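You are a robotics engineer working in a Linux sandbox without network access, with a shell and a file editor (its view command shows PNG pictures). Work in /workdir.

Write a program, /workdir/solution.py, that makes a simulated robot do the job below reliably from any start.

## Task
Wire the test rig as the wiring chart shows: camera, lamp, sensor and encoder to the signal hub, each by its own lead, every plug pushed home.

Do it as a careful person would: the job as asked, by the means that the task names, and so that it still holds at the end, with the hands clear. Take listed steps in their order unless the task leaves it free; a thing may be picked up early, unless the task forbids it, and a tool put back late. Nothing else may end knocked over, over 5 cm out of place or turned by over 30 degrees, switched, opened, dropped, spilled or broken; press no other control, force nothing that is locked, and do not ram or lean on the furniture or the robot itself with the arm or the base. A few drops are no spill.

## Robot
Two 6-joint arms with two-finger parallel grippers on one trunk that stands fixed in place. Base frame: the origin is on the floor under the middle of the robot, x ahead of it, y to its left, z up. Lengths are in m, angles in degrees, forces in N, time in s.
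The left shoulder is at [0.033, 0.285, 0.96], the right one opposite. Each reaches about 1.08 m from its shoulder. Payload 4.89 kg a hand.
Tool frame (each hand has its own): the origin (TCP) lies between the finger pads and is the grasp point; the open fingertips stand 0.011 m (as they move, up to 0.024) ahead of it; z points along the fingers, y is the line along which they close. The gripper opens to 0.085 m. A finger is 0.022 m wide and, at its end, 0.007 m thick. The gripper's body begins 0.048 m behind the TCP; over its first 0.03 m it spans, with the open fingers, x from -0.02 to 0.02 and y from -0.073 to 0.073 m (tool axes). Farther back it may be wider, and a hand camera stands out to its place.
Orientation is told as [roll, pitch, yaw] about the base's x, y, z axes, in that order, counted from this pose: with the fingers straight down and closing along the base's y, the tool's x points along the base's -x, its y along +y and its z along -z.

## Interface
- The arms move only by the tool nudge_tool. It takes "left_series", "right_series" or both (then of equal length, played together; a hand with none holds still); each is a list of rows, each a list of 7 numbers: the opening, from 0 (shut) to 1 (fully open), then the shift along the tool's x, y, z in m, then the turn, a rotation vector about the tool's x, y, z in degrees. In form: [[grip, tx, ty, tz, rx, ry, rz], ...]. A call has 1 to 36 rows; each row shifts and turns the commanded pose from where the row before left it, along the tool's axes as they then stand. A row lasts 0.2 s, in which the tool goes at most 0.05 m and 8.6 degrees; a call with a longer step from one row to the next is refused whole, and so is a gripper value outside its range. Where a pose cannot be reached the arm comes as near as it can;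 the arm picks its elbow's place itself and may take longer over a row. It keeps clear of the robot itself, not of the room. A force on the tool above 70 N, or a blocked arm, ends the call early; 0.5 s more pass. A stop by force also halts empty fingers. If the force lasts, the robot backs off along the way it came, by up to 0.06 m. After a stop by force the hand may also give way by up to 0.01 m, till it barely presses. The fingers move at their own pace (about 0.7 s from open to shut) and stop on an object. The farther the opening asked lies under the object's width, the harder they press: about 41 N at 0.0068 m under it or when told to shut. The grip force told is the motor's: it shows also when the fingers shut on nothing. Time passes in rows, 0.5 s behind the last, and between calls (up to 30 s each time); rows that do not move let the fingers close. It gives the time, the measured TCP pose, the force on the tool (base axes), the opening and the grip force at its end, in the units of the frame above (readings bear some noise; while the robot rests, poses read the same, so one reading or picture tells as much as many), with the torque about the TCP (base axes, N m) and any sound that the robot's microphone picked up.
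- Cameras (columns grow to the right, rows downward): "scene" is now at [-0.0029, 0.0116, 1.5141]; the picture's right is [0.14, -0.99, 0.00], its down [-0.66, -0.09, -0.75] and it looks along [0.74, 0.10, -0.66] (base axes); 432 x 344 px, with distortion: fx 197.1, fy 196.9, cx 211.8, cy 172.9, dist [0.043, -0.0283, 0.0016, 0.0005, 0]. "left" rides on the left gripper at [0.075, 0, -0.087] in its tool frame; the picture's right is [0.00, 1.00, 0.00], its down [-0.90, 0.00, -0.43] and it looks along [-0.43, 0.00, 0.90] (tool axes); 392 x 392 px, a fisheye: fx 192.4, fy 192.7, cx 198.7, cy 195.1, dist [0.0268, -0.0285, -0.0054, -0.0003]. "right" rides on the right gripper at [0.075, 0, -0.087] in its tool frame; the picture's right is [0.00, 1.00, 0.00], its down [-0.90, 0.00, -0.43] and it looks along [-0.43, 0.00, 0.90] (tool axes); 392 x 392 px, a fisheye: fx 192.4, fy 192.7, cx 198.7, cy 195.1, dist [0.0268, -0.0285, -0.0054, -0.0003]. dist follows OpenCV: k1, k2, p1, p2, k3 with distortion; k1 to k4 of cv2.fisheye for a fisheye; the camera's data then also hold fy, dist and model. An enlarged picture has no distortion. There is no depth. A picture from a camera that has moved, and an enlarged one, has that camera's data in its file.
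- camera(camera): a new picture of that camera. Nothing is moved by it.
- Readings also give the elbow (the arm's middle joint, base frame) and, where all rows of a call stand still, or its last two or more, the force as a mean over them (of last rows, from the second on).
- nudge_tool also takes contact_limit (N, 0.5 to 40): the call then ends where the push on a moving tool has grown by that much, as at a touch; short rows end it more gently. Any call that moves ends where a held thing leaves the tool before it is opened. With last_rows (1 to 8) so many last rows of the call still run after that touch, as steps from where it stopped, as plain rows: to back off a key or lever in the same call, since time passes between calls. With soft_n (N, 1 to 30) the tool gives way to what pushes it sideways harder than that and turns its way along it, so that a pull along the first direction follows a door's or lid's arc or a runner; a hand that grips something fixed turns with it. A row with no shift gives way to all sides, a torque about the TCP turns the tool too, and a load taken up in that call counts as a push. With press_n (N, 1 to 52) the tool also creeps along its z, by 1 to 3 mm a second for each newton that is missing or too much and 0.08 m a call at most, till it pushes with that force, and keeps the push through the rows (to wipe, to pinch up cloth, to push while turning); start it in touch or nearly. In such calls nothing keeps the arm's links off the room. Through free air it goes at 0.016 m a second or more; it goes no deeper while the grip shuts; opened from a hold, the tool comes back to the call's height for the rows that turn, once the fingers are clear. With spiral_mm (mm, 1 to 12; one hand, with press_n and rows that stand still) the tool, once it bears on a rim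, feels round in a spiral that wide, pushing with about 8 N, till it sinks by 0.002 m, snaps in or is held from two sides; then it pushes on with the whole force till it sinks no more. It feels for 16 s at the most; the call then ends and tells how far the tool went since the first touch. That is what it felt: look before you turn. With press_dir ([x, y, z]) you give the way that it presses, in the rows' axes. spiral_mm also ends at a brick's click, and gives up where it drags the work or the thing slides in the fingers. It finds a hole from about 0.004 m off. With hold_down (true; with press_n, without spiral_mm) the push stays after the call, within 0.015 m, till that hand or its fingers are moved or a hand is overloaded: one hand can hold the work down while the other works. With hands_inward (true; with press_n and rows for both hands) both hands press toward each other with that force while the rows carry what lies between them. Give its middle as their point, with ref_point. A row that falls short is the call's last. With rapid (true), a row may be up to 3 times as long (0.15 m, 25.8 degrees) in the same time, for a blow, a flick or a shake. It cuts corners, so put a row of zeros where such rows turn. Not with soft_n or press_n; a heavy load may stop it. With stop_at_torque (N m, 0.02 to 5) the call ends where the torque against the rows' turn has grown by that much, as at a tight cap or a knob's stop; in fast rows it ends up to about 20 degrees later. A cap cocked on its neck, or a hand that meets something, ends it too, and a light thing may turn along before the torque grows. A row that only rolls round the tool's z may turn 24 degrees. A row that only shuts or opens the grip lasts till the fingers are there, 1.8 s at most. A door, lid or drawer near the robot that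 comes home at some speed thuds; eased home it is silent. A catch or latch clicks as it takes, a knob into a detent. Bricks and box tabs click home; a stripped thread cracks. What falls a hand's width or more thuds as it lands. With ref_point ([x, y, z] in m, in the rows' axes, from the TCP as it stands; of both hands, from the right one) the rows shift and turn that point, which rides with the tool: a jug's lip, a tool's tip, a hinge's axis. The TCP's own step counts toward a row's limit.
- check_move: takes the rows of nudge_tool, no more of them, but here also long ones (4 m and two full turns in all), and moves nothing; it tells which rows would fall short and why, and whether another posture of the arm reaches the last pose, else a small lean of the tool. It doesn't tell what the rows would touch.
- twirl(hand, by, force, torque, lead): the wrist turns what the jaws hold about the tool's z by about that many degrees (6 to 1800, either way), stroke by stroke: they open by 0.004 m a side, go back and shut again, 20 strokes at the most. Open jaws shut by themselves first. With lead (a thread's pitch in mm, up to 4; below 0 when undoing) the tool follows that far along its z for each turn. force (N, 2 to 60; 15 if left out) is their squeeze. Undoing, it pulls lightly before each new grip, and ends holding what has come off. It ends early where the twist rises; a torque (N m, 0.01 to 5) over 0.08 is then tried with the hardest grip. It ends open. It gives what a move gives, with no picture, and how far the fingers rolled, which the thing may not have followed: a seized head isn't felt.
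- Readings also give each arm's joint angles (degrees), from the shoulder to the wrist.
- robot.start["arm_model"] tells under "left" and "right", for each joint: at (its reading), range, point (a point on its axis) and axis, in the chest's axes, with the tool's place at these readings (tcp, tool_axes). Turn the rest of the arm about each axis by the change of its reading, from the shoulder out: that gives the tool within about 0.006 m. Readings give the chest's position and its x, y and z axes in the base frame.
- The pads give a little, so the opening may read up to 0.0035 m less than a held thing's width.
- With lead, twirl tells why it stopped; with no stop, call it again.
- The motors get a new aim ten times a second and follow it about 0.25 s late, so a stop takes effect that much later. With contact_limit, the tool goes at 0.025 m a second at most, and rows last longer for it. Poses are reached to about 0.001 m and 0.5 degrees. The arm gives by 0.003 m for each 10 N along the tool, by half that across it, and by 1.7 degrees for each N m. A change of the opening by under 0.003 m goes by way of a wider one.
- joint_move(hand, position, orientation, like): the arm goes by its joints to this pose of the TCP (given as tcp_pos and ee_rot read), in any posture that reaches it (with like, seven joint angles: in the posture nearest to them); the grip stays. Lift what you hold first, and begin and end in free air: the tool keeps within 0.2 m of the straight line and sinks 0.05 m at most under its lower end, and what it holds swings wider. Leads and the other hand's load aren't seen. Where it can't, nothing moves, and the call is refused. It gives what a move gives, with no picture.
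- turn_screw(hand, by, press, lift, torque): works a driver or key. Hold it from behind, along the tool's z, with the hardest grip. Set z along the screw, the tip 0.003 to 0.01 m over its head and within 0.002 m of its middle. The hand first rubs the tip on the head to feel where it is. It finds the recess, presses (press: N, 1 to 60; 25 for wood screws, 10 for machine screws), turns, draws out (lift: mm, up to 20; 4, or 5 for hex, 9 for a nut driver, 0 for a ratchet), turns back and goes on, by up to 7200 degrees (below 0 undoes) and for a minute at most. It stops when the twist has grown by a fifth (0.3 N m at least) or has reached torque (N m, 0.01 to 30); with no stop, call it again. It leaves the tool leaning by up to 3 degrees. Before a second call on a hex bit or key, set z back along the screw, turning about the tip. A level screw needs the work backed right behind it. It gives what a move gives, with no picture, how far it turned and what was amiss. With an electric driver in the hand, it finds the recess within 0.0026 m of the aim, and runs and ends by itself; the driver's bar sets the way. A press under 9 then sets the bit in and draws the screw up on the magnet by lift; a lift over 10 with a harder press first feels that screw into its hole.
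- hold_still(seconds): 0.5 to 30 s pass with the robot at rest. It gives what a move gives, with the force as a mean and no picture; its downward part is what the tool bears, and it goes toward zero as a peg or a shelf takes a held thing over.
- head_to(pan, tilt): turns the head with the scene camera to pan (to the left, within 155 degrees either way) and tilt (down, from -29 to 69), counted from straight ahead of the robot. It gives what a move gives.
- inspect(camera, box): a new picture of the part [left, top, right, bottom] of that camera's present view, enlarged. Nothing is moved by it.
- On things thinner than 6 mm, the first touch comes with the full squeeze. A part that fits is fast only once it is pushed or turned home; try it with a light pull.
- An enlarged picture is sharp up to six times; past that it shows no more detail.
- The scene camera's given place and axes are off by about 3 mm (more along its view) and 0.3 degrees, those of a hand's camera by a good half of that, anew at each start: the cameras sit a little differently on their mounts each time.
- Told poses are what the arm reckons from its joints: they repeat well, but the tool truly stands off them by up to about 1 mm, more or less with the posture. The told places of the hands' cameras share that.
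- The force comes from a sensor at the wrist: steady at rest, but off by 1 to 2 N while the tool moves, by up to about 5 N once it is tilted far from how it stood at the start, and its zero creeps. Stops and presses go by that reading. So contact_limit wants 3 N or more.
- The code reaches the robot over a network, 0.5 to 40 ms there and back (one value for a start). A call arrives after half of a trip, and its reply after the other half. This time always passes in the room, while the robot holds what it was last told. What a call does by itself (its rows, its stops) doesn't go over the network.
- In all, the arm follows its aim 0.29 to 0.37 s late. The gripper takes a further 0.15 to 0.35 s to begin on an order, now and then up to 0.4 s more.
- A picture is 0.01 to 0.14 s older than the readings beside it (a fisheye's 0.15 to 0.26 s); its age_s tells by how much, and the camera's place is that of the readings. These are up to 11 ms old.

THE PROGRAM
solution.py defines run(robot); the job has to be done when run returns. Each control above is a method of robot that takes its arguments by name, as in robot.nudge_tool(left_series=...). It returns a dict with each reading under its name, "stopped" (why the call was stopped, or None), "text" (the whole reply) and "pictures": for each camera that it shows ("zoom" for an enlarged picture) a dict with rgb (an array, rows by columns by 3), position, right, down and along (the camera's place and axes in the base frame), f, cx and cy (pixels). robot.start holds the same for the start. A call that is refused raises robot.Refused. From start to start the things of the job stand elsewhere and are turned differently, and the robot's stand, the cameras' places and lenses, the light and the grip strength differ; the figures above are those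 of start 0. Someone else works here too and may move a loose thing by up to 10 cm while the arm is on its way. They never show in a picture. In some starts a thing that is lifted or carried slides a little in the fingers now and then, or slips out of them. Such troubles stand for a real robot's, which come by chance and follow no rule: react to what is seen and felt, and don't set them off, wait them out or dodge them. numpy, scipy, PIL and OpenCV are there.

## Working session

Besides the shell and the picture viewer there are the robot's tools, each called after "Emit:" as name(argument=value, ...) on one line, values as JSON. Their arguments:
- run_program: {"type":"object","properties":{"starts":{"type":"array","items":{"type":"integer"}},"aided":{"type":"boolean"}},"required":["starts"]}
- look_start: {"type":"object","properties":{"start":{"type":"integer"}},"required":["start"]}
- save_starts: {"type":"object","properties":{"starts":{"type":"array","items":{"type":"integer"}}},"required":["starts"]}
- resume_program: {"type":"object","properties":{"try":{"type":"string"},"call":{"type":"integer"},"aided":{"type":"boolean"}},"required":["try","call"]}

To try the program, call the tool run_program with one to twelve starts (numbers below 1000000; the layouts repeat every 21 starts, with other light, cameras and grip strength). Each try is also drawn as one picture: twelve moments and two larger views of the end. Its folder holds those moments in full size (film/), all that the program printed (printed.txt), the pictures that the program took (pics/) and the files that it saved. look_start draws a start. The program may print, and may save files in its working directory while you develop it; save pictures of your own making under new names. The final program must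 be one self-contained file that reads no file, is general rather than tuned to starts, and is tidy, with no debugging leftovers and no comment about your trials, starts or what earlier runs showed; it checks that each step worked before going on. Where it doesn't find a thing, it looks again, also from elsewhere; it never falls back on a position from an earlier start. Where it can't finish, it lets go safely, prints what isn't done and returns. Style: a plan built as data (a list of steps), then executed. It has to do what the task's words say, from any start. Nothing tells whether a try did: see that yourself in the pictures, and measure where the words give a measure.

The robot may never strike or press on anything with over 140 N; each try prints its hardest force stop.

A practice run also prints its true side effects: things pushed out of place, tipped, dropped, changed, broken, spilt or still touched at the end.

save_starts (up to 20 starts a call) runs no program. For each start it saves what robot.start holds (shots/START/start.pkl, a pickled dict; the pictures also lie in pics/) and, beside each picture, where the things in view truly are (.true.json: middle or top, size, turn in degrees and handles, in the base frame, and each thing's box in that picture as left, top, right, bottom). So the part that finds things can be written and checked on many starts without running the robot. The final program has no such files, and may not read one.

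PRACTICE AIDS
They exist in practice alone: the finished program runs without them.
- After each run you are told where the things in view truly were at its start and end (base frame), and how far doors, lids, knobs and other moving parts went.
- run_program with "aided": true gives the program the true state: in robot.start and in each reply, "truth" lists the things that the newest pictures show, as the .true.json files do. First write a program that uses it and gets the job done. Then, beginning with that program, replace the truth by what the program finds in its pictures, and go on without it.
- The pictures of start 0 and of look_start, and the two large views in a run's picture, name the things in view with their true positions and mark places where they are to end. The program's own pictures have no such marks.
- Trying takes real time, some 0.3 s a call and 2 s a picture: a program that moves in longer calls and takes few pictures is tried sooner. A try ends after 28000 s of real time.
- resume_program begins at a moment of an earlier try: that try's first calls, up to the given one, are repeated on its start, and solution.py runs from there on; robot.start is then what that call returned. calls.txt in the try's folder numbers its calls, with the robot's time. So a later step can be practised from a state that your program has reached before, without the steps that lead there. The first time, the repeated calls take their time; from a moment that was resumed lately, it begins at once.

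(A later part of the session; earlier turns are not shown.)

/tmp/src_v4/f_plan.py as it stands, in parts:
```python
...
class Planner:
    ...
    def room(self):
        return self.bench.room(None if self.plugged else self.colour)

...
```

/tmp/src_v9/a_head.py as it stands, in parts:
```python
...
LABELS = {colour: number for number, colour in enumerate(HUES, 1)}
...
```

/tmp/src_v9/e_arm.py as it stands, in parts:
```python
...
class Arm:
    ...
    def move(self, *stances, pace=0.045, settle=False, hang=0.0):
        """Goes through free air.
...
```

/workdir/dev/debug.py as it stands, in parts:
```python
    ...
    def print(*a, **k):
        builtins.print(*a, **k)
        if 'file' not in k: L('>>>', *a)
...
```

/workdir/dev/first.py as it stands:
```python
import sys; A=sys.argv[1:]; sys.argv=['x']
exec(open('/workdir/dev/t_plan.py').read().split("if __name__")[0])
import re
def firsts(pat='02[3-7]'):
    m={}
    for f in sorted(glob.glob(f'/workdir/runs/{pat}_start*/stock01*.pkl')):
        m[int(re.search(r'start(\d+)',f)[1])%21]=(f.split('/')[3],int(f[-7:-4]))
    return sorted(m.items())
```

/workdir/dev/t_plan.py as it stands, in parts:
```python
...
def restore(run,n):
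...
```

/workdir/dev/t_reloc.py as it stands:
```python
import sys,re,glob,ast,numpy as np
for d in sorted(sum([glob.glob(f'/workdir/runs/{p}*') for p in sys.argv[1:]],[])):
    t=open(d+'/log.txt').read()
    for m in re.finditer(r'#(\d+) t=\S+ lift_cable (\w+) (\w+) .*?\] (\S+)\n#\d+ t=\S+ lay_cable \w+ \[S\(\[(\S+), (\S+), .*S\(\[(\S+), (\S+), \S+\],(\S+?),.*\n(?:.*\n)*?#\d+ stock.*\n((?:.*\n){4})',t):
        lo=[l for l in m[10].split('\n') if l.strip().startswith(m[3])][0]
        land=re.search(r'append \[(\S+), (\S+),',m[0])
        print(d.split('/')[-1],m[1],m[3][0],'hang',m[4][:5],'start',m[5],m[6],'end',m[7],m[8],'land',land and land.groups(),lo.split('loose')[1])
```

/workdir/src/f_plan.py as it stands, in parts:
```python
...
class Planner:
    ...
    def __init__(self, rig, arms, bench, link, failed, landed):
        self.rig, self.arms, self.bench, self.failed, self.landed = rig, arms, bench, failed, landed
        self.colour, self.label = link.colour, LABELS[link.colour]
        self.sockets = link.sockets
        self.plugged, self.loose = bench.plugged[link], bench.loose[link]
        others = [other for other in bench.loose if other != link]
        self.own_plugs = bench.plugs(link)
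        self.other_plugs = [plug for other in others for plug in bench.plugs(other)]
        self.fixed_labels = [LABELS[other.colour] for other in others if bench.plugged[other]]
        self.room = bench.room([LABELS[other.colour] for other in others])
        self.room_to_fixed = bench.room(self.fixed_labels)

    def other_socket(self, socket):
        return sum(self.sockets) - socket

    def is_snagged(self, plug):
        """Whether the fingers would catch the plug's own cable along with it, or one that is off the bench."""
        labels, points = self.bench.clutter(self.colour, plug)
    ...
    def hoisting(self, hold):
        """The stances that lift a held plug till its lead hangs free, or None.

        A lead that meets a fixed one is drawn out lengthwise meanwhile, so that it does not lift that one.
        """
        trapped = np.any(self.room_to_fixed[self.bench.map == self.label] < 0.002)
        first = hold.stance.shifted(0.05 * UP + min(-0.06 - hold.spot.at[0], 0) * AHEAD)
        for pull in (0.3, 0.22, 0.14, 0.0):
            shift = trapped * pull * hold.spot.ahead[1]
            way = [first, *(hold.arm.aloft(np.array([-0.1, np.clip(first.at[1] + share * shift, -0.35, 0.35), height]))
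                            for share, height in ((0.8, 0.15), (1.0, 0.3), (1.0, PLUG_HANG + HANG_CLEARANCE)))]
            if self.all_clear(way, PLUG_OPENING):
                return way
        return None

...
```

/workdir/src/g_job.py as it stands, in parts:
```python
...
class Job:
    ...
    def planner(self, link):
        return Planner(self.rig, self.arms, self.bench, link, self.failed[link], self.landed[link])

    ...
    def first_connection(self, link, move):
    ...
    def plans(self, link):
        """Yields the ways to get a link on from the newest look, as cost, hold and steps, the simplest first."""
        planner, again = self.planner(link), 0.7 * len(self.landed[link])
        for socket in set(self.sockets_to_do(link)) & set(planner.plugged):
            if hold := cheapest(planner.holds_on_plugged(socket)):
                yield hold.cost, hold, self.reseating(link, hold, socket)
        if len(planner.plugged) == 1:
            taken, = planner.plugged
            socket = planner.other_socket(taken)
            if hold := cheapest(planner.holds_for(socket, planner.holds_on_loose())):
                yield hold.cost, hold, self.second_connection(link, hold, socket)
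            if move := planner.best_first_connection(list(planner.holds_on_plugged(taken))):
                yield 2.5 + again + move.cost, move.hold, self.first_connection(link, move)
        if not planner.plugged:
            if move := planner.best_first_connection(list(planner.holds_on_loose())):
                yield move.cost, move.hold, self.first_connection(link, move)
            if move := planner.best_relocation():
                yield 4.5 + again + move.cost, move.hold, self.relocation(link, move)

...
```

View /tmp/m.png

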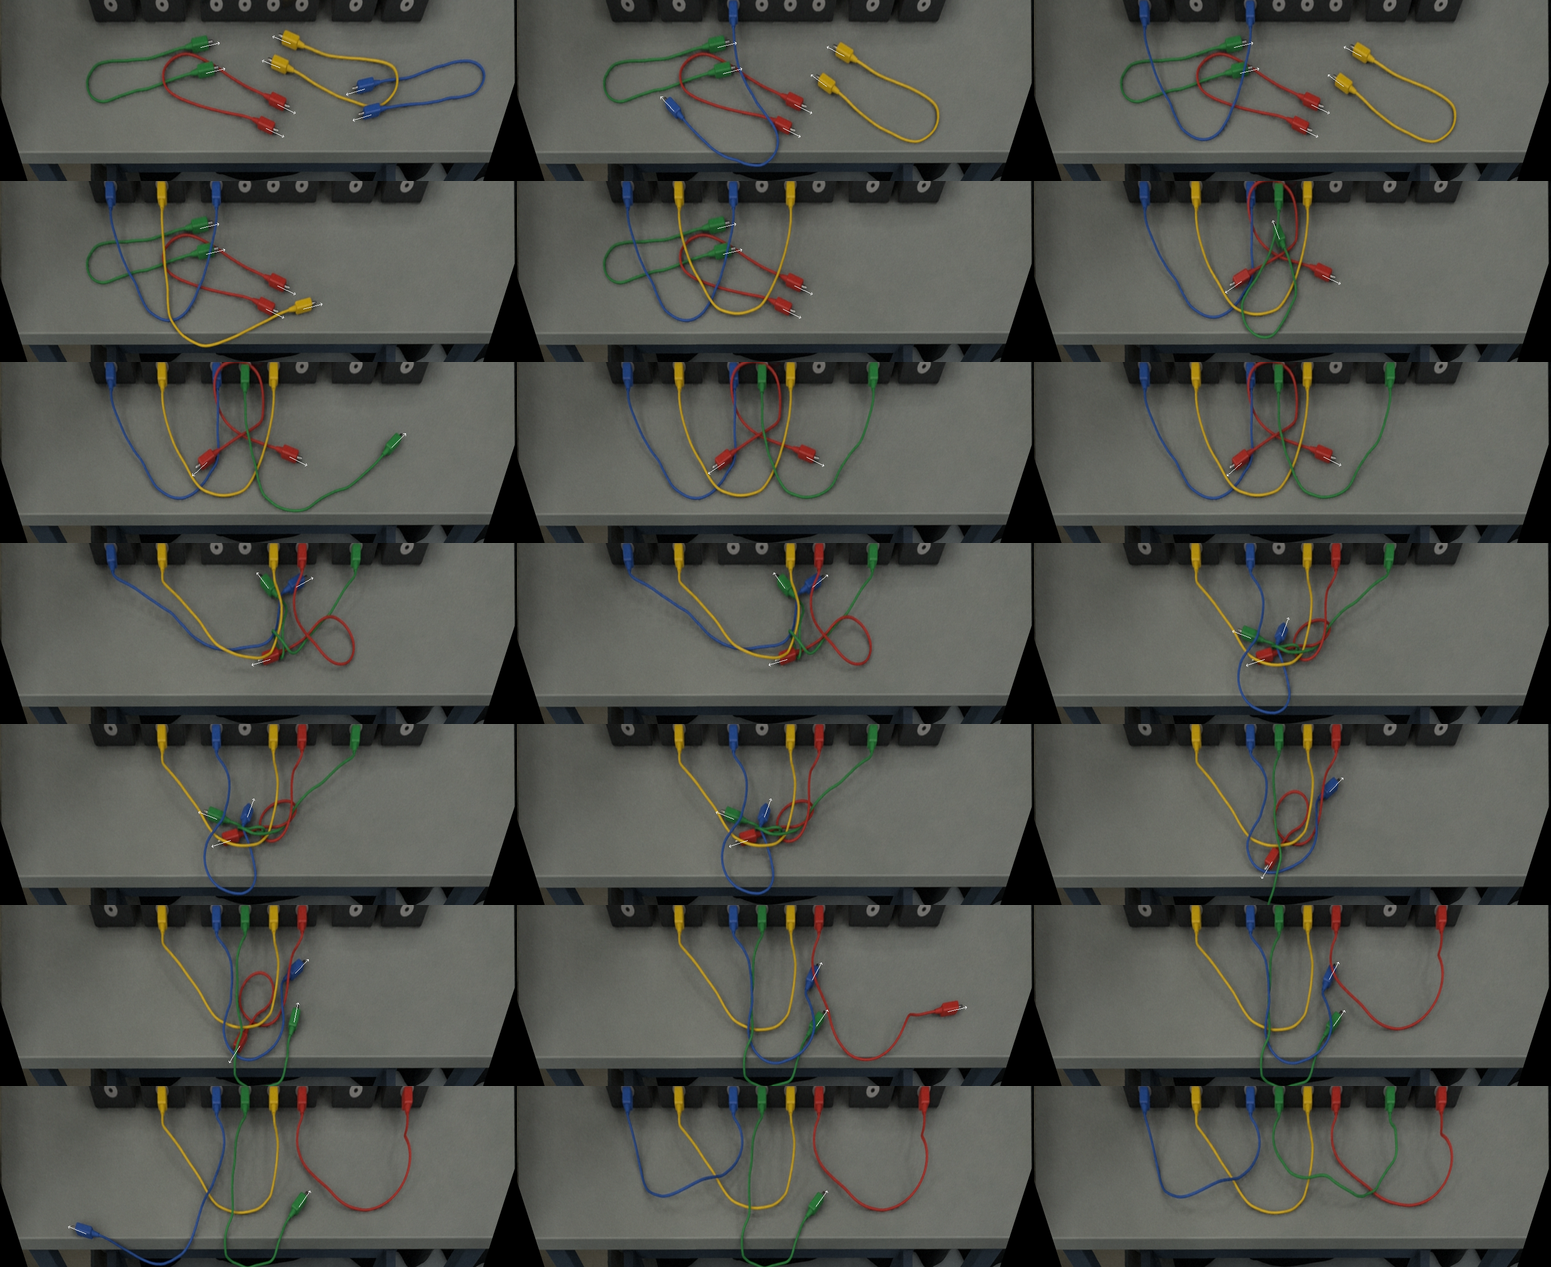

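```bash
cd /workdir; python3 - <<'EOF'
p='src/f_plan.py'; s=open(p).read()
s=s.replace('''        self.room_to_fixed = bench.room(self.fixed_labels)
''','''        self.room_to_fixed = bench.room(self.fixed_labels)
        self.meets_fixed = self.meets(self.fixed_labels)
        self.meets_loose = self.meets([LABELS[other.colour] for other in others if not bench.plugged[other]])

    def meets(self, labels):
        return np.any(self.bench.room(labels)[self.bench.map == self.label] < 0.002)
''')
s=s.replace('''        trapped = np.any(self.room_to_fixed[self.bench.map == self.label] < 0.002)
''','')
s=s.replace("shift = trapped * pull","shift = self.meets_fixed * pull")
open(p,'w').write(s)
EOF
./build.sh; cat > dev/t_ent.py <<'EOF'
exec(open('/workdir/dev/first.py').read())
for pre in A:
  for d in sorted(glob.glob(f'/workdir/runs/{pre}*')):
    run=d.split('/')[-1]; log=open(d+'/log.txt').read()
    stocks=sorted(int(f[-7:-4]) for f in glob.glob(d+'/stock*.pkl'))
    for m in re.finditer(r'#(\d+) t=\S+ grip_plug (green|yellow|red) Hold\(c=(\S+)[^\n]*\n(?:(?!#\d+ t=)[^\n]*\n)*#\d+ t=\S+ lift_plug \w+ \w+ \[S[^\n]*\] 0.494',log):
        n=max(s for s in stocks if s<=int(m[1]))
        if m[2]=='red' and False: continue
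        blk=log.split(f'#{n} stock')[1].split('\n')[1:5]
        if sum('in {}' in l for l in blk)<2: continue
        job=restore(run,n); link=[l for l in job.links if l.colour==m[2]][0]; pl=job.planner(link)
        if pl.meets_fixed and pl.meets_loose:
            print(run,'L',int(run.split('start')[1])%21,n,m[2],[(round(float(c),2),p[0][0].__name__[5:],np.round(1000*h.spot.at[:2]).tolist()) for c,h,p in job.plans(link)],flush=True)
EOF
timeout 570 python3 dev/t_ent.py 026 027 030
```

```text
1685 solution.py
```

```bash
cd /workdir; grep -n "lift_plug" runs/030_start649/log.txt | head -3 | cut -c1-300; sed -i 's|\\\[S\[^\\n\]\*\\\] 0.494|\\[S[^\\n]*\\] 0.49|' dev/t_ent.py; grep -n finditer dev/t_ent.py; python3 - <<'EOF'
import re
log=open('/workdir/runs/030_start649/log.txt').read()
print(log[log.index('#110 t='):][:900])
EOF
```

```text
19:#33 t=47.2 lift_plug right blue [S([-118.2, -201.3, 77.3],108.0,20.0), S([-100.0, -201.3, 150.0],0.0,20.0), S([-100.0, -201.3, 300.0],4.8,35.0), S([-100.0, -201.3, 544.0],14.4,65.0)] 0.494
20:#35 t=57.9 lift_plug right blue [S([-100.0, 194.8, 544.0],39.1,65.0)] 0.494
37:#54 t=99.7 lift_plug left blue [S([-167.7, 178.7, 75.8],44.0,20.0)] 0.0
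6:    for m in re.finditer(r'#(\d+) t=\S+ grip_plug (green|yellow|red) Hold\(c=(\S+)[^\n]*\n(?:(?!#\d+ t=)[^\n]*\n)*#\d+ t=\S+ lift_plug \w+ \w+ \[S[^\n]*\] 0.49',log):
#110 t=205.7 grip_plug green Hold(c=1.50 left P([-45.7, 106.0, 7.5],[0.0, 0.0, -76.0]) t=30)
      #112 fit P([-47.1, 104.6, 7.4],[0.0, -0.7, -77.9]) d=P([1.0, -1.7, -0.1],[0.0, -0.7, -1.9]) fill 1.00 cov 0.00 m 0.079
      #115 left S([-50.2, 121.1, 33.1],-77.7,30.1) F[-0.9, 0.4, 2.1] gap 0.0148 
#115 t=216.7 lift_plug left green [S([-63.3, 119.0, 77.4],-76.0,30.0), S([-100.0, -113.8, 150.0],-0.0,20.0), S([-100.0, -172.0, 300.0],-13.8,35.0), S([-100.0, -172.0, 544.0],-41.3,65.0)] 0.494
#117 t=226.7 lift_plug left green [S([-50.0, -200.1, 544.0],-40.7,80.0)] 0.494
#118 t=229.1 carry_plug left [S([-50.0, -200.1, 494.0],-39.8,64.1), S([-180.8, -126.8, 400.0],-28.4,50.0), S([-268.1, -77.9, 250.0],-7.4,27.5), S([-159.0, -26.5, 190.0],-0.0,20.0)] 0.494 3
#120 t=241.3 append [-110.2, -166.4, 7.5]
#120 t=241.3 plug_in left green 3
      #121 fit P([-50.1, 24.1, 30.3],[-0.7, -0.4, -0.2]) d=P([0.
```

```bash
cd /workdir; cat > /tmp/t.py <<'EOF'
exec(open('/workdir/dev/first.py').read())
job=restore('030_start649',110); pl=job.planner(job.links[2]); print(pl.meets_fixed,pl.meets_loose)
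b=job.bench
for lab in range(1,5): print(lab, b.room([lab])[b.map==pl.label].min())
EOF
python3 /tmp/t.py
```

```text
True False
1 0.002
2 0.001
3 0.0
4 0.001
```

```bash
cd /workdir; sed -i 's|return np.any(self.bench.room(labels)\[self.bench.map == self.label\] < 0.002)|return np.any(self.bench.room(labels)[self.bench.map == self.label] < 0.0035)|' src/f_plan.py; ./build.sh; timeout 570 python3 dev/t_ent.py 026 027 030
```

```text
1685 solution.py
026_start113 L 8 67 yellow [(0.0, 'plug', [-72.0, -19.0]), (4.72, 'cable', [-47.0, -235.0])]
026_start113 L 8 106 green [(0.0, 'plug', [-53.0, 133.0]), (4.78, 'cable', [-90.0, 346.0])]
026_start24 L 3 106 green [(0.21, 'plug', [-98.0, 66.0]), (5.6, 'cable', [-123.0, 240.0])]
027_start393 L 15 126 green [(0.0, 'plug', [-115.0, -48.0]), (6.31, 'cable', [-63.0, 189.0])]
027_start418 L 19 105 green [(1.5, 'plug', [-46.0, 106.0]), (4.9, 'cable', [-113.0, 311.0])]
027_start437 L 17 67 yellow [(0.4, 'plug', [-81.0, -114.0]), (4.69, 'cable', [-63.0, -256.0])]
027_start444 L 3 106 green [(0.21, 'plug', [-99.0, 67.0]), (5.69, 'cable', [-120.0, 233.0])]
030_start633 L 3 106 green [(0.24, 'plug', [-98.0, 65.0]), (5.66, 'cable', [-124.0, 240.0])]
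030_start645 L 15 140 green [(0.0, 'plug', [-93.0, -56.0]), (5.86, 'cable', [-96.0, 142.0])]
030_start649 L 19 67 yellow [(0.3, 'plug', [-117.0, -92.0]), (4.78, 'cable', [-199.0, -286.0])]
030_start649 L 19 110 green [(1.5, 'plug', [-46.0, 106.0]), (4.83, 'cable', [-126.0, 311.0])]
```

```bash
cd /workdir; python3 - <<'EOF'
p='src/g_job.py'; s=open(p).read()
s=s.replace('''                yield move.cost, move.hold, self.first_connection(link, move)
''','''                in_pile = planner.meets_fixed and planner.meets_loose
                yield 4 * in_pile + move.cost, move.hold, self.first_connection(link, move)
''')
open(p,'w').write(s)
EOF
./build.sh; rm -rf /tmp/src_v10; cp -r src /tmp/src_v10; python3 -c "
print([21*33+l for l in (19,14,2,12,17,15,4,18,10,0,7)],21*34+19)"
```

```text
1686 solution.py
[712, 707, 695, 705, 710, 708, 697, 711, 703, 693, 700] 733
```

Emit:
run_program(starts=[712,707,695,705,710,708,697,711,703,693,700,733])

```text
start 712: the program ran to its end; ended at 527 s after 288 calls; force stops 0; side effects: none; picture: runs/035_start712/film.png
truly, at the start (base frame, m): blue lead middle [0.76, -0.357, 0.743]; blue plug middle [0.754, -0.229, 0.747], turned -167.0 degrees; blue plug middle [0.707, -0.24, 0.747], turned -167.0 degrees; yellow lead middle [0.772, -0.202, 0.744]; yellow plug middle [0.835, -0.094, 0.747], turned 156.0 degrees; yellow plug middle [0.791, -0.074, 0.747], turned 156.0 degrees; green lead middle [0.778, 0.191, 0.743]; green plug middle [0.782, 0.062, 0.747], turned 12.0 degrees; green plug middle [0.828, 0.072, 0.747], turned 12.0 degrees; red lead middle [0.757, 0.056, 0.744]; red plug middle [0.682, -0.047, 0.747], turned -26.0 degrees; red plug middle [0.725, -0.067, 0.747], turned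 -26.0 degrees; wash bowl middle [0.75, 0.57, 0.938], turned 180.0 degrees
truly, at the end (base frame, m): blue lead middle [0.74, 0.132, 0.753]; blue plug middle [0.859, 0.04, 0.77], turned 90.0 degrees; blue plug middle [0.859, 0.225, 0.771], turned 90.0 degrees; yellow lead middle [0.741, 0.031, 0.753]; yellow plug middle [0.859, -0.06, 0.77], turned 89.0 degrees; yellow plug middle [0.859, 0.135, 0.77], turned 90.0 degrees; green lead middle [0.74, -0.108, 0.754]; green plug middle [0.859, -0.205, 0.77], turned 90.0 degrees; green plug middle [0.859, -0.011, 0.77], turned 91.0 degrees; red lead middle [0.739, -0.204, 0.754]; red plug middle [0.858, -0.295, 0.77], turned 90.0 degrees; red plug middle [0.859, -0.11, 0.77], turned 90.0 degrees; wash bowl middle [0.75, 0.57, 0.938], turned 180.0 degrees
all leads are connected as the chart shows

start 707: the program ran to its end; ended at 564 s after 310 calls; force stops 0; side effects: none; picture: runs/035_start707/film.png
truly, at the start (base frame, m): blue lead middle [0.683, -0.192, 0.743]; blue plug middle [0.686, -0.063, 0.747], turned -171.0 degrees; blue plug middle [0.639, -0.071, 0.747], turned -171.0 degrees; yellow lead middle [0.76, -0.139, 0.743]; yellow plug middle [0.776, -0.011, 0.747], turned -176.0 degrees; yellow plug middle [0.728, -0.014, 0.747], turned -176.0 degrees; green lead middle [0.703, 0.277, 0.743]; green plug middle [0.732, 0.152, 0.747], turned 24.0 degrees; green plug middle [0.776, 0.171, 0.747], turned 24.0 degrees; red lead middle [0.714, 0.188, 0.748]; red plug middle [0.637, 0.087, 0.747], turned -26.0 degrees; red plug middle [0.681, 0.066, 0.747], turned -26.0 degrees; wash bowl middle [0.7, 0.62, 0.938], turned 180.0 degrees
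truly, at the end (base frame, m): blue lead middle [0.689, 0.179, 0.754]; blue plug middle [0.809, 0.09, 0.77], turned 90.0 degrees; blue plug middle [0.809, 0.274, 0.77], turned 91.0 degrees; yellow lead middle [0.691, 0.085, 0.754]; yellow plug middle [0.809, -0.01, 0.77], turned 90.0 degrees; yellow plug middle [0.809, 0.185, 0.77], turned 90.0 degrees; green lead middle [0.69, -0.057, 0.754]; green plug middle [0.809, -0.155, 0.77], turned 90.0 degrees; green plug middle [0.809, 0.04, 0.77], turned 90.0 degrees; red lead middle [0.689, -0.146, 0.756]; red plug middle [0.808, -0.245, 0.771], turned 90.0 degrees; red plug middle [0.808, -0.06, 0.769], turned 90.0 degrees; wash bowl middle [0.7, 0.62, 0.938], turned 180.0 degrees
all leads are connected as the chart shows

start 695: the program ran to its end; ended at 520 s after 289 calls; force stops 0; side effects: none; picture: runs/035_start695/film.png
truly, at the start (base frame, m): blue lead middle [0.71, -0.076, 0.743]; blue plug middle [0.769, 0.038, 0.747], turned 163.0 degrees; blue plug middle [0.723, 0.052, 0.747], turned 163.0 degrees; yellow lead middle [0.823, -0.186, 0.743]; yellow plug middle [0.829, -0.056, 0.747], turned -167.0 degrees; yellow plug middle [0.782, -0.066, 0.747], turned -167.0 degrees; green lead middle [0.765, 0.306, 0.745]; green plug middle [0.777, 0.175, 0.747], turned 17.0 degrees; green plug middle [0.826, 0.196, 0.747], turned 13.0 degrees; red lead middle [0.744, 0.354, 0.744]; red plug middle [0.683, 0.239, 0.747], turned -15.0 degrees; red plug middle [0.731, 0.227, 0.747], turned -18.0 degrees
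truly, at the end (base frame, m): blue lead middle [0.74, 0.235, 0.755]; blue plug middle [0.859, 0.139, 0.77], turned 90.0 degrees; blue plug middle [0.859, 0.325, 0.771], turned 90.0 degrees; yellow lead middle [0.741, 0.141, 0.754]; yellow plug middle [0.859, 0.04, 0.77], turned 90.0 degrees; yellow plug middle [0.859, 0.234, 0.77], turned 90.0 degrees; green lead middle [0.741, -0.004, 0.754]; green plug middle [0.859, -0.105, 0.77], turned 90.0 degrees; green plug middle [0.859, 0.09, 0.77], turned 90.0 degrees; red lead middle [0.739, -0.101, 0.754]; red plug middle [0.859, -0.195, 0.77], turned 90.0 degrees; red plug middle [0.859, -0.01, 0.77], turned 90.0 degrees; wash bowl middle [0.75, 0.67, 0.938], turned 180.0 degrees
all leads are connected as the chart shows

start 705: the program ran to its end; ended at 743 s after 407 calls; force stops 0; side effects: none; picture: runs/035_start705/film.png
truly, at the start (base frame, m): blue lead middle [0.733, -0.142, 0.743]; blue plug middle [0.749, -0.012, 0.747], turned -171.0 degrees; blue plug middle [0.702, -0.02, 0.747], turned -171.0 degrees; yellow lead middle [0.822, -0.209, 0.743]; yellow plug middle [0.816, -0.08, 0.747], turned -166.0 degrees; yellow plug middle [0.769, -0.091, 0.747], turned -166.0 degrees; green lead middle [0.829, 0.161, 0.744]; green plug middle [0.763, 0.058, 0.747], turned -33.0 degrees; green plug middle [0.803, 0.032, 0.747], turned -33.0 degrees; red lead middle [0.785, 0.242, 0.743]; red plug middle [0.687, 0.158, 0.747], turned -38.0 degrees; red plug middle [0.725, 0.128, 0.747], turned -38.0 degrees; wash bowl middle [0.75, 0.67, 0.938], turned 180.0 degrees
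truly, at the end (base frame, m): blue lead middle [0.739, 0.237, 0.755]; blue plug middle [0.859, 0.14, 0.77], turned 90.0 degrees; blue plug middle [0.859, 0.325, 0.77], turned 90.0 degrees; yellow lead middle [0.759, 0.112, 0.779]; yellow plug middle [0.859, 0.234, 0.77], turned 91.0 degrees; yellow plug middle [0.859, 0.04, 0.77], turned -147.0 degrees; green lead middle [0.745, -0.029, 0.756]; green plug middle [0.859, -0.105, 0.77], turned 90.0 degrees; green plug middle [0.859, 0.09, 0.771], turned 90.0 degrees; red lead middle [0.746, -0.11, 0.767]; red plug middle [0.859, -0.01, 0.769], turned 90.0 degrees; red plug middle [0.859, -0.195, 0.77], turned -114.0 degrees; wash bowl middle [0.75, 0.67, 0.938], turned 180.0 degrees
setback: a lead lies over the green plug
setback: a lead lies over the green plug
setback: the red cable is not in the fingers
all leads are connected as the chart shows

start 710: the program ran to its end; ended at 651 s after 341 calls; force stops 0; side effects: none; picture: runs/035_start710/film.png
truly, at the start (base frame, m): blue lead middle [0.751, -0.074, 0.743]; blue plug middle [0.767, 0.055, 0.747], turned -171.0 degrees; blue plug middle [0.72, 0.048, 0.747], turned -171.0 degrees; yellow lead middle [0.839, -0.166, 0.743]; yellow plug middle [0.84, -0.034, 0.747], turned -159.0 degrees; yellow plug middle [0.795, -0.051, 0.747], turned -159.0 degrees; green lead middle [0.81, 0.273, 0.745]; green plug middle [0.793, 0.151, 0.748], turned 6.0 degrees; green plug middle [0.839, 0.143, 0.747], turned 4.0 degrees; red lead middle [0.78, 0.272, 0.743]; red plug middle [0.704, 0.169, 0.747], turned -26.0 degrees; red plug middle [0.746, 0.148, 0.747], turned -21.0 degrees; wash bowl middle [0.75, 0.67, 0.938], turned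 180.0 degrees
truly, at the end (base frame, m): blue lead middle [0.745, 0.259, 0.762]; blue plug middle [0.858, 0.141, 0.77], turned 87.0 degrees; blue plug middle [0.859, 0.325, 0.77], turned 90.0 degrees; yellow lead middle [0.74, 0.138, 0.756]; yellow plug middle [0.859, 0.04, 0.77], turned 90.0 degrees; yellow plug middle [0.859, 0.235, 0.77], turned 90.0 degrees; green lead middle [0.743, -0.019, 0.755]; green plug middle [0.859, -0.105, 0.77], turned 90.0 degrees; green plug middle [0.859, 0.09, 0.77], turned 90.0 degrees; red lead middle [0.739, -0.098, 0.754]; red plug middle [0.859, -0.195, 0.77], turned 90.0 degrees; red plug middle [0.859, -0.01, 0.77], turned 90.0 degrees; wash bowl middle [0.75, 0.67, 0.938], turned 180.0 degrees
all leads are connected as the chart shows

start 708: the program ran to its end; ended at 532 s after 309 calls; force stops 0; side effects: none; picture: runs/035_start708/film.png
truly, at the start (base frame, m): blue lead middle [0.623, -0.104, 0.743]; blue plug middle [0.708, -0.007, 0.747], turned 149.0 degrees; blue plug middle [0.666, 0.017, 0.747], turned 149.0 degrees; yellow lead middle [0.708, -0.224, 0.743]; yellow plug middle [0.755, -0.104, 0.747], turned 170.0 degrees; yellow plug middle [0.708, -0.095, 0.747], turned 170.0 degrees; green lead middle [0.754, 0.243, 0.745]; green plug middle [0.745, 0.116, 0.747], turned 7.0 degrees; green plug middle [0.795, 0.118, 0.747], turned 7.0 degrees; red lead middle [0.715, 0.258, 0.743]; red plug middle [0.633, 0.16, 0.747], turned -29.0 degrees; red plug middle [0.676, 0.136, 0.747], turned -25.0 degrees; wash bowl middle [0.7, 0.62, 0.938], turned 180.0 degrees
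truly, at the end (base frame, m): blue lead middle [0.689, 0.182, 0.754]; blue plug middle [0.809, 0.09, 0.77], turned 90.0 degrees; blue plug middle [0.809, 0.275, 0.771], turned 90.0 degrees; yellow lead middle [0.69, 0.089, 0.754]; yellow plug middle [0.809, -0.01, 0.77], turned 90.0 degrees; yellow plug middle [0.809, 0.185, 0.77], turned 90.0 degrees; green lead middle [0.69, -0.062, 0.757]; green plug middle [0.809, -0.155, 0.77], turned 90.0 degrees; green plug middle [0.809, 0.039, 0.77], turned 91.0 degrees; red lead middle [0.689, -0.152, 0.755]; red plug middle [0.809, -0.245, 0.77], turned 90.0 degrees; red plug middle [0.809, -0.06, 0.77], turned 90.0 degrees; wash bowl middle [0.7, 0.62, 0.938], turned 180.0 degrees
all leads are connected as the chart shows

start 697: the program ran to its end; ended at 578 s after 320 calls; force stops 0; side effects: none; picture: runs/035_start697/film.png
truly, at the start (base frame, m): blue lead middle [0.619, -0.181, 0.743]; blue plug middle [0.681, -0.068, 0.747], turned 162.0 degrees; blue plug middle [0.635, -0.053, 0.747], turned 162.0 degrees; yellow lead middle [0.703, -0.226, 0.743]; yellow plug middle [0.776, -0.12, 0.747], turned 156.0 degrees; yellow plug middle [0.733, -0.101, 0.747], turned 156.0 degrees; green lead middle [0.724, 0.152, 0.743]; green plug middle [0.677, 0.03, 0.747], turned -2.0 degrees; green plug middle [0.725, 0.028, 0.747], turned -2.0 degrees; red lead middle [0.612, 0.254, 0.743]; red plug middle [0.633, 0.127, 0.747], turned 20.0 degrees; red plug middle [0.678, 0.144, 0.747], turned 20.0 degrees; wash bowl middle [0.7, 0.62, 0.938], turned 180.0 degrees
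truly, at the end (base frame, m): blue lead middle [0.69, 0.185, 0.754]; blue plug middle [0.809, 0.09, 0.77], turned 90.0 degrees; blue plug middle [0.809, 0.275, 0.77], turned 90.0 degrees; yellow lead middle [0.69, 0.088, 0.754]; yellow plug middle [0.809, -0.01, 0.77], turned 90.0 degrees; yellow plug middle [0.809, 0.185, 0.77], turned 90.0 degrees; green lead middle [0.691, -0.048, 0.754]; green plug middle [0.809, -0.155, 0.77], turned 89.0 degrees; green plug middle [0.809, 0.04, 0.77], turned 90.0 degrees; red lead middle [0.689, -0.149, 0.755]; red plug middle [0.809, -0.245, 0.77], turned 90.0 degrees; red plug middle [0.808, -0.06, 0.771], turned 90.0 degrees; wash bowl middle [0.7, 0.62, 0.938], turned 180.0 degrees
all leads are connected as the chart shows

start 711: the program ran to its end; ended at 647 s after 367 calls; force stops 0; side effects: none; picture: runs/035_start711/film.png
truly, at the start (base frame, m): blue lead middle [0.608, -0.266, 0.743]; blue plug middle [0.679, -0.158, 0.747], turned 158.0 degrees; blue plug middle [0.634, -0.14, 0.747], turned 158.0 degrees; yellow lead middle [0.725, -0.355, 0.743]; yellow plug middle [0.773, -0.236, 0.747], turned 169.0 degrees; yellow plug middle [0.726, -0.227, 0.747], turned 169.0 degrees; green lead middle [0.711, 0.109, 0.743]; green plug middle [0.744, -0.019, 0.747], turned 34.0 degrees; green plug middle [0.784, 0.008, 0.747], turned 34.0 degrees; red lead middle [0.613, 0.165, 0.743]; red plug middle [0.651, 0.042, 0.747], turned 28.0 degrees; red plug middle [0.694, 0.065, 0.747], turned 28.0 degrees; wash bowl middle [0.7, 0.52, 0.938], turned 180.0 degrees
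truly, at the end (base frame, m): blue lead middle [0.689, 0.077, 0.754]; blue plug middle [0.809, -0.01, 0.77], turned 90.0 degrees; blue plug middle [0.809, 0.175, 0.77], turned 91.0 degrees; yellow lead middle [0.7, -0.041, 0.754]; yellow plug middle [0.808, -0.111, 0.77], turned 92.0 degrees; yellow plug middle [0.809, 0.085, 0.77], turned 91.0 degrees; green lead middle [0.691, -0.151, 0.753]; green plug middle [0.809, -0.255, 0.77], turned 90.0 degrees; green plug middle [0.809, -0.06, 0.77], turned 90.0 degrees; red lead middle [0.69, -0.246, 0.754]; red plug middle [0.809, -0.345, 0.77], turned 90.0 degrees; red plug middle [0.809, -0.16, 0.77], turned 90.0 degrees; wash bowl middle [0.7, 0.52, 0.938], turned 180.0 degrees
setback: the fingers came down on something
setback: the fingers came down on something
setback: the fingers came down on something
all leads are connected as the chart shows

start 703: the program ran to its end; ended at 465 s after 268 calls; force stops 0; side effects: none; picture: runs/035_start703/film.png
truly, at the start (base frame, m): blue lead middle [0.619, -0.286, 0.743]; blue plug middle [0.682, -0.173, 0.747], turned 161.0 degrees; blue plug middle [0.637, -0.158, 0.747], turned 161.0 degrees; yellow lead middle [0.721, -0.271, 0.743]; yellow plug middle [0.78, -0.157, 0.747], turned 164.0 degrees; yellow plug middle [0.734, -0.143, 0.747], turned 164.0 degrees; green lead middle [0.787, 0.172, 0.743]; green plug middle [0.733, 0.066, 0.747], turned -31.0 degrees; green plug middle [0.774, 0.041, 0.747], turned -31.0 degrees; red lead middle [0.597, 0.279, 0.741]; red plug middle [0.634, 0.155, 0.747], turned 27.0 degrees; red plug middle [0.677, 0.178, 0.747], turned 27.0 degrees; wash bowl middle [0.7, 0.62, 0.938], turned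 180.0 degrees
truly, at the end (base frame, m): blue lead middle [0.69, 0.182, 0.754]; blue plug middle [0.809, 0.09, 0.77], turned 90.0 degrees; blue plug middle [0.809, 0.275, 0.77], turned 90.0 degrees; yellow lead middle [0.69, 0.086, 0.754]; yellow plug middle [0.809, -0.01, 0.77], turned 88.0 degrees; yellow plug middle [0.809, 0.185, 0.77], turned 90.0 degrees; green lead middle [0.691, -0.068, 0.754]; green plug middle [0.809, -0.155, 0.77], turned 90.0 degrees; green plug middle [0.809, 0.04, 0.77], turned 90.0 degrees; red lead middle [0.689, -0.147, 0.753]; red plug middle [0.809, -0.245, 0.77], turned 90.0 degrees; red plug middle [0.808, -0.06, 0.769], turned 90.0 degrees; wash bowl middle [0.7, 0.62, 0.938], turned 180.0 degrees
all leads are connected as the chart shows

start 693: the program ran to its end; ended at 588 s after 329 calls; force stops 0; side effects: none; picture: runs/035_start693/film.png
truly, at the start (base frame, m): blue lead middle [0.682, -0.098, 0.743]; blue plug middle [0.728, 0.022, 0.747], turned 170.0 degrees; blue plug middle [0.68, 0.031, 0.747], turned 170.0 degrees; yellow lead middle [0.745, -0.258, 0.743]; yellow plug middle [0.789, -0.137, 0.747], turned 171.0 degrees; yellow plug middle [0.742, -0.129, 0.747], turned 171.0 degrees; green lead middle [0.778, 0.22, 0.743]; green plug middle [0.75, 0.095, 0.747], turned -2.0 degrees; green plug middle [0.798, 0.093, 0.747], turned -2.0 degrees; red lead middle [0.665, 0.292, 0.743]; red plug middle [0.648, 0.164, 0.747], turned 3.0 degrees; red plug middle [0.696, 0.167, 0.747], turned 3.0 degrees; wash bowl middle [0.7, 0.62, 0.938], turned 180.0 degrees
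truly, at the end (base frame, m): blue lead middle [0.689, 0.184, 0.753]; blue plug middle [0.809, 0.09, 0.77], turned 90.0 degrees; blue plug middle [0.809, 0.274, 0.77], turned 92.0 degrees; yellow lead middle [0.693, 0.08, 0.753]; yellow plug middle [0.809, -0.011, 0.77], turned 91.0 degrees; yellow plug middle [0.809, 0.185, 0.77], turned 90.0 degrees; green lead middle [0.691, -0.06, 0.753]; green plug middle [0.809, -0.155, 0.77], turned 90.0 degrees; green plug middle [0.809, 0.04, 0.77], turned 90.0 degrees; red lead middle [0.689, -0.15, 0.753]; red plug middle [0.809, -0.245, 0.77], turned 90.0 degrees; red plug middle [0.808, -0.06, 0.768], turned 90.0 degrees; wash bowl middle [0.7, 0.62, 0.938], turned 180.0 degrees
all leads are connected as the chart shows

start 700: the program ran to its end; ended at 557 s after 311 calls; force stops 0; side effects: none; picture: runs/035_start700/film.png
truly, at the start (base frame, m): blue lead middle [0.67, -0.04, 0.743]; blue plug middle [0.725, 0.077, 0.747], turned 166.0 degrees; blue plug middle [0.678, 0.089, 0.747], turned 166.0 degrees; yellow lead middle [0.736, -0.169, 0.743]; yellow plug middle [0.789, -0.052, 0.747], turned 166.0 degrees; yellow plug middle [0.743, -0.04, 0.747], turned 166.0 degrees; green lead middle [0.741, 0.291, 0.743]; green plug middle [0.738, 0.162, 0.747], turned 9.0 degrees; green plug middle [0.785, 0.17, 0.747], turned 9.0 degrees; red lead middle [0.632, 0.324, 0.743]; red plug middle [0.648, 0.197, 0.747], turned 18.0 degrees; red plug middle [0.694, 0.212, 0.747], turned 18.0 degrees; wash bowl middle [0.7, 0.67, 0.938], turned 180.0 degrees
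truly, at the end (base frame, m): blue lead middle [0.69, 0.235, 0.754]; blue plug middle [0.809, 0.14, 0.77], turned 90.0 degrees; blue plug middle [0.809, 0.325, 0.771], turned 90.0 degrees; yellow lead middle [0.691, 0.137, 0.753]; yellow plug middle [0.809, 0.039, 0.77], turned 90.0 degrees; yellow plug middle [0.809, 0.234, 0.77], turned 91.0 degrees; green lead middle [0.69, -0.005, 0.753]; green plug middle [0.809, -0.105, 0.77], turned 90.0 degrees; green plug middle [0.809, 0.09, 0.77], turned 90.0 degrees; red lead middle [0.689, -0.1, 0.755]; red plug middle [0.809, -0.195, 0.77], turned 90.0 degrees; red plug middle [0.808, -0.01, 0.771], turned 90.0 degrees; wash bowl middle [0.7, 0.67, 0.938], turned 180.0 degrees
all leads are connected as the chart shows

start 733: the program ran to its end; ended at 539 s after 298 calls; force stops 0; side effects: none; picture: runs/035_start733/film.png
truly, at the start (base frame, m): blue lead middle [0.76, -0.357, 0.743]; blue plug middle [0.754, -0.229, 0.747], turned -167.0 degrees; blue plug middle [0.707, -0.24, 0.747], turned -167.0 degrees; yellow lead middle [0.772, -0.202, 0.744]; yellow plug middle [0.835, -0.094, 0.747], turned 156.0 degrees; yellow plug middle [0.791, -0.074, 0.747], turned 156.0 degrees; green lead middle [0.778, 0.191, 0.743]; green plug middle [0.782, 0.062, 0.747], turned 12.0 degrees; green plug middle [0.828, 0.072, 0.747], turned 12.0 degrees; red lead middle [0.757, 0.056, 0.744]; red plug middle [0.682, -0.047, 0.747], turned -26.0 degrees; red plug middle [0.725, -0.067, 0.747], turned -26.0 degrees; wash bowl middle [0.75, 0.57, 0.938], turned 180.0 degrees
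truly, at the end (base frame, m): blue lead middle [0.74, 0.133, 0.754]; blue plug middle [0.859, 0.04, 0.77], turned 90.0 degrees; blue plug middle [0.859, 0.225, 0.771], turned 90.0 degrees; yellow lead middle [0.741, 0.029, 0.753]; yellow plug middle [0.859, -0.06, 0.77], turned 90.0 degrees; yellow plug middle [0.859, 0.134, 0.77], turned 91.0 degrees; green lead middle [0.74, -0.108, 0.754]; green plug middle [0.859, -0.205, 0.77], turned 90.0 degrees; green plug middle [0.859, -0.01, 0.77], turned 90.0 degrees; red lead middle [0.74, -0.197, 0.754]; red plug middle [0.858, -0.295, 0.77], turned 90.0 degrees; red plug middle [0.859, -0.11, 0.77], turned 90.0 degrees; wash bowl middle [0.75, 0.57, 0.938], turned 180.0 degrees
all leads are connected as the chart shows
```

```bash
cd /workdir; for r in 705 711 710 693; do dev/steps.sh 035_start$r; done; python3 dev/t_near.py 035; python3 dev/t_reloc.py 035 | cut -c1-170; grep -A8 "plug_in .* red" runs/035_start693/log.txt | grep -E "plug_in|fit|ring|snap" | cut -c1-200
```

```text
035_start705
#28 blue plug l (-125,-75|100) c0.05 land(-123,278) plug>2
#49 blue plug l (-118,271|44) c0.00 plug>0
#67 yellow plug l (-106,-155|108) c0.40 t0 land(-150,-68) plug>1
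#88 yellow plug l (-181,-63|-68) c0.00 plug>4
#106 green plug l (-73,-34|-124) c0.00 !setback: a lead lies over the green plug
#116 green plug l (-112,-8|-124) c0.21 !setback: a lead lies over the green plug
#126 green cable l (-66,123|-100) c2.22 land(-97,-75)
#148 yellow plug l (-17,170|0) c0.00 seat>1
#162 green plug l (-95,-99|60) c0.00 land(-110,-166) plug>3
#183 green plug r (-138,-119|-12) c0.00 plug>6
#201 red cable l (-60,162|38) c0.04 [pop] !red cable is not in the fingers
#219 yellow plug l (-15,-24|0) c0.00 PULL [pop] land(-108,179) plug>4
#240 yellow plug l (-14,-25|0) c0.00 PULL [pop] land(-100,-97) plug>1
#261 yellow plug l (-104,-80|-52) c0.00 plug>4
#279 red plug l (-167,133|-132) c1.20 land(-110,-266) plug>5
#300 red plug r (-137,-230|-44) c0.00 plug>7 HOOKED
#323 blue plug l (-14,75|0) c0.00 seat>2
#337 blue plug l (-15,259|0) c0.00 seat>0
#351 yellow plug l (-14,-25|0) c0.00 seat>4
#365 yellow plug l (-15,169|0) c0.00 seat>1
#379 green plug l (-14,25|0) c0.00 seat>3
#393 green plug r (-15,-170|0) c0.00 seat>6 !all leads are connected as the chart shows
035_start711
#28 blue plug l (-189,-53|68) c0.00 land(-150,21) plug>0
#49 blue plug l (-186,50|-68) c0.00 plug>2
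#67 yellow plug r (-98,-140|76) c0.00 land(-110,-21) plug>1
#88 yellow plug l (-154,-39|-60) c0.00 plug>4
#106 green cable l (-149,273|28) c0.09 land(-109,-90)
#128 green cable r (-112,-274|-6) c0.25 land(-109,-150)
#149 green plug r (-68,-173|84) c0.70 !fingers came down on something
#161 green plug r (-96,-161|76) c1.50 t30 !fingers came down on something
#173 green plug r (-68,-173|84) c5.70 !fingers came down on something
#185 green cable r (-182,-348|92) c0.73 land(-109,-345)
#206 green plug r (-62,-279|-52) c0.00 land(-148,-225) plug>3
#226 green plug r (-186,-199|-60) c0.00 plug>6
#244 red plug r (-129,148|-60) c0.00 land(-111,-253) plug>5
#265 red plug r (-90,-120|28) c0.00 plug>7
#283 blue plug l (-15,75|0) c0.00 seat>2
#297 blue plug l (-15,259|0) c0.00 seat>0
#311 yellow plug l (-15,-26|0) c0.00 seat>4
#325 yellow plug l (-14,169|0) c0.00 seat>1
#339 green plug l (-15,24|0) c0.00 seat>3
#353 green plug r (-15,-170|0) c0.00 seat>6 !all leads are connected as the chart shows
035_start710
#28 blue plug l (-107,-7|100) c0.00 land(-150,313) plug>2
#49 blue plug l (-183,284|68) c0.00 plug>0
#67 yellow plug l (-79,-115|108) c0.40 t0 land(-110,-21) plug>1
#88 yellow plug l (-90,-4|-20) c0.00 plug>4
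#106 green cable l (-92,214|-88) c2.35 land(-97,-90)
#165 blue plug l (-20,259|0) c0.00 seat>0
#179 green plug l (-126,-120|76) c0.00 land(-123,-177) plug>3
#200 green plug r (-129,-157|-20) c0.00 plug>6
#218 red plug l (-129,83|-116) c0.00 land(-110,-266) plug>5
#239 red plug r (-144,-207|-36) c0.00 plug>7
#257 blue plug l (-15,76|0) c0.00 seat>2
#271 blue plug l (-15,259|0) c0.00 seat>0
#285 yellow plug l (-15,-24|0) c0.00 seat>4
#299 yellow plug l (-14,170|0) c0.00 seat>1
#313 green plug l (-14,25|0) c0.00 seat>3
#327 green plug r (-14,-170|0) c0.00 seat>6 !all leads are connected as the chart shows
035_start693
#28 blue plug l (-143,17|76) c0.00 land(-135,45) plug>0
#49 blue plug l (-153,65|-52) c0.00 plug>2
#67 yellow plug r (-83,-142|84) c0.34 land(-110,-21) plug>1 HOOKED
#93 yellow plug l (-104,-29|-36) c0.00 plug>4
#111 green cable l (-50,292|1) c0.13 land(-109,-75)
#132 green plug l (-101,-17|92) c0.70 land(-110,-166) plug>3
#153 blue plug l (-15,259|0) c0.00 seat>0
#167 red cable l (-225,306|52) c0.14 land(-109,-315)
#188 green plug r (-136,-145|-36) c0.00 plug>6
#206 red plug r (-46,-319|-100) c0.40 t0 land(-113,-227) plug>5
#227 red plug r (-83,-241|-28) c0.00 plug>7
#245 blue plug l (-15,75|0) c0.00 seat>2
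#259 blue plug l (-14,259|0) c0.00 seat>0
#273 yellow plug l (-15,-25|0) c0.00 seat>4
#287 yellow plug l (-14,170|0) c0.00 seat>1
#301 green plug l (-15,25|0) c0.00 seat>3
#315 green plug r (-15,-170|0) c0.00 seat>6 !all leads are connected as the chart shows
035_start693 L0 #111 green->red LOST
035_start695 L2 #106 green(c)->red 249 x-94
035_start697 L4 #106 green->red LOST
035_start700 L7 #106 green->red LOST
035_start703 L10 
035_start705 L12 #126 green->red LOST
035_start707 L14 
035_start708 L15 #105 green->red LOST; #126 own green x-191
035_start710 L17 #106 green->red LOST
035_start711 L18 #106 green->red LOST
035_start712 L19 #28 blue(p)->yellow 71 x-120; #105 green->red LOST
035_start733 L19 #28 blue(p)->yellow 71 x-119; #110 green->red LOST
035_start693 116 g hang 0.242 start -109.0 -7.0 end -114.4 -293.6 land None  [(-85, -58, 92), (-66, -89, 84)]
035_start693 172 r hang 0.240 start -135.3 -368.7 end -51.5 -100.6 land None  [(-116, -291, -92), (-47, -319, -100)]
035_start695 111 g hang 0.252 start -109.0 -52.0 end -116.9 -345.9 land None  [(-139, -153, 92), (-87, -137, -52)]
035_start697 111 g hang 0.240 start -109.0 -22.0 end -114.3 -306.0 land None  [(-139, -113, 100), (-72, -94, 100)]
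035_start697 171 r hang 0.262 start -147.3 -368.6 end -57.7 -78.8 land None  [(-126, -291, -100), (-56, -272, -116)]
035_start700 111 g hang 0.242 start -109.0 -22.0 end -111.8 -311.6 land None  [(-88, -105, 92), (-155, -106, 100)]
035_start700 171 r hang 0.242 start -134.0 -356.7 end -50.9 -83.1 land None  [(-67, -292, -108), (-124, -283, -100)]
035_start705 131 g hang 0.334 start -83.1 -7.5 end -184.2 -375.1 land None  []
035_start707 111 g hang 0.240 start -109.0 -22.0 end -114.3 -306.0 land None  [(-73, -100, 92), (-145, -116, 84)]
035_start708 110 g hang 0.309 start -91.4 -9.3 end -189.3 -350.6 land None  [(-122, -93, 76)]
035_start708 170 r hang 0.240 start -135.4 -353.7 end -51.5 -85.6 land None  [(-72, -296, -124), (-126, -280, -100)]
035_start710 111 g hang 0.345 start -83.0 -22.4 end -186.7 -399.6 land None  []
035_start711 111 g hang 0.240 start -109.0 -22.0 end -117.5 -299.8 land None  []
035_start711 133 g hang 0.240 start -91.4 -84.3 end -166.5 -364.4 land None  [(-97, -162, 76), (-70, -177, 84)]
035_start711 190 g hang 0.262 start -91.4 -410.7 end -172.3 -108.8 land None  [(-121, -335, -60)]
035_start712 110 g hang 0.242 start -124.3 -34.6 end -130.1 -317.7 land None  []
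035_start733 115 g hang 0.240 start -124.3 -34.6 end -130.1 -315.3 land None  []
#216 t=428.5 plug_in right red 5
      #217 fit P([-53.6, -75.8, 31.1],[0.4, -2.6, 0.1]) d=P([-2.6, -0.1, 1.5],[0.0, -2.4, -0.2]) fill 0.94 cov 0.00 m 0.032
      ring [0.0, 0.1, -0.8]
      #219 right S([-14.9, -74.4, 48.6],0.2,-3.2) F[-1.0, -0.1, 0.0] gap 0.0147 heard: snap stopped in row 17 (right hand): LIMIT; the commanded pose now lies on 
#234 t=454.6 plug_in right red 7
      #235 fit P([-50.2, -260.1, 30.5],[0.1, 0.1, -0.1]) d=P([-0.0, 0.0, 0.0],[-0.1, 0.0, 0.0]) fill 0.93 cov 0.00 m 0.023
      ring [0.0, 0.4, 0.0]
      #237 right S([-23.7, -259.4, 51.0],0.2,19.3) F[-0.2, 1.5, 0.5] gap 0.0147 heard: snap stopped in row 17 (right hand): LIMIT; the commanded pose now lies on 
```

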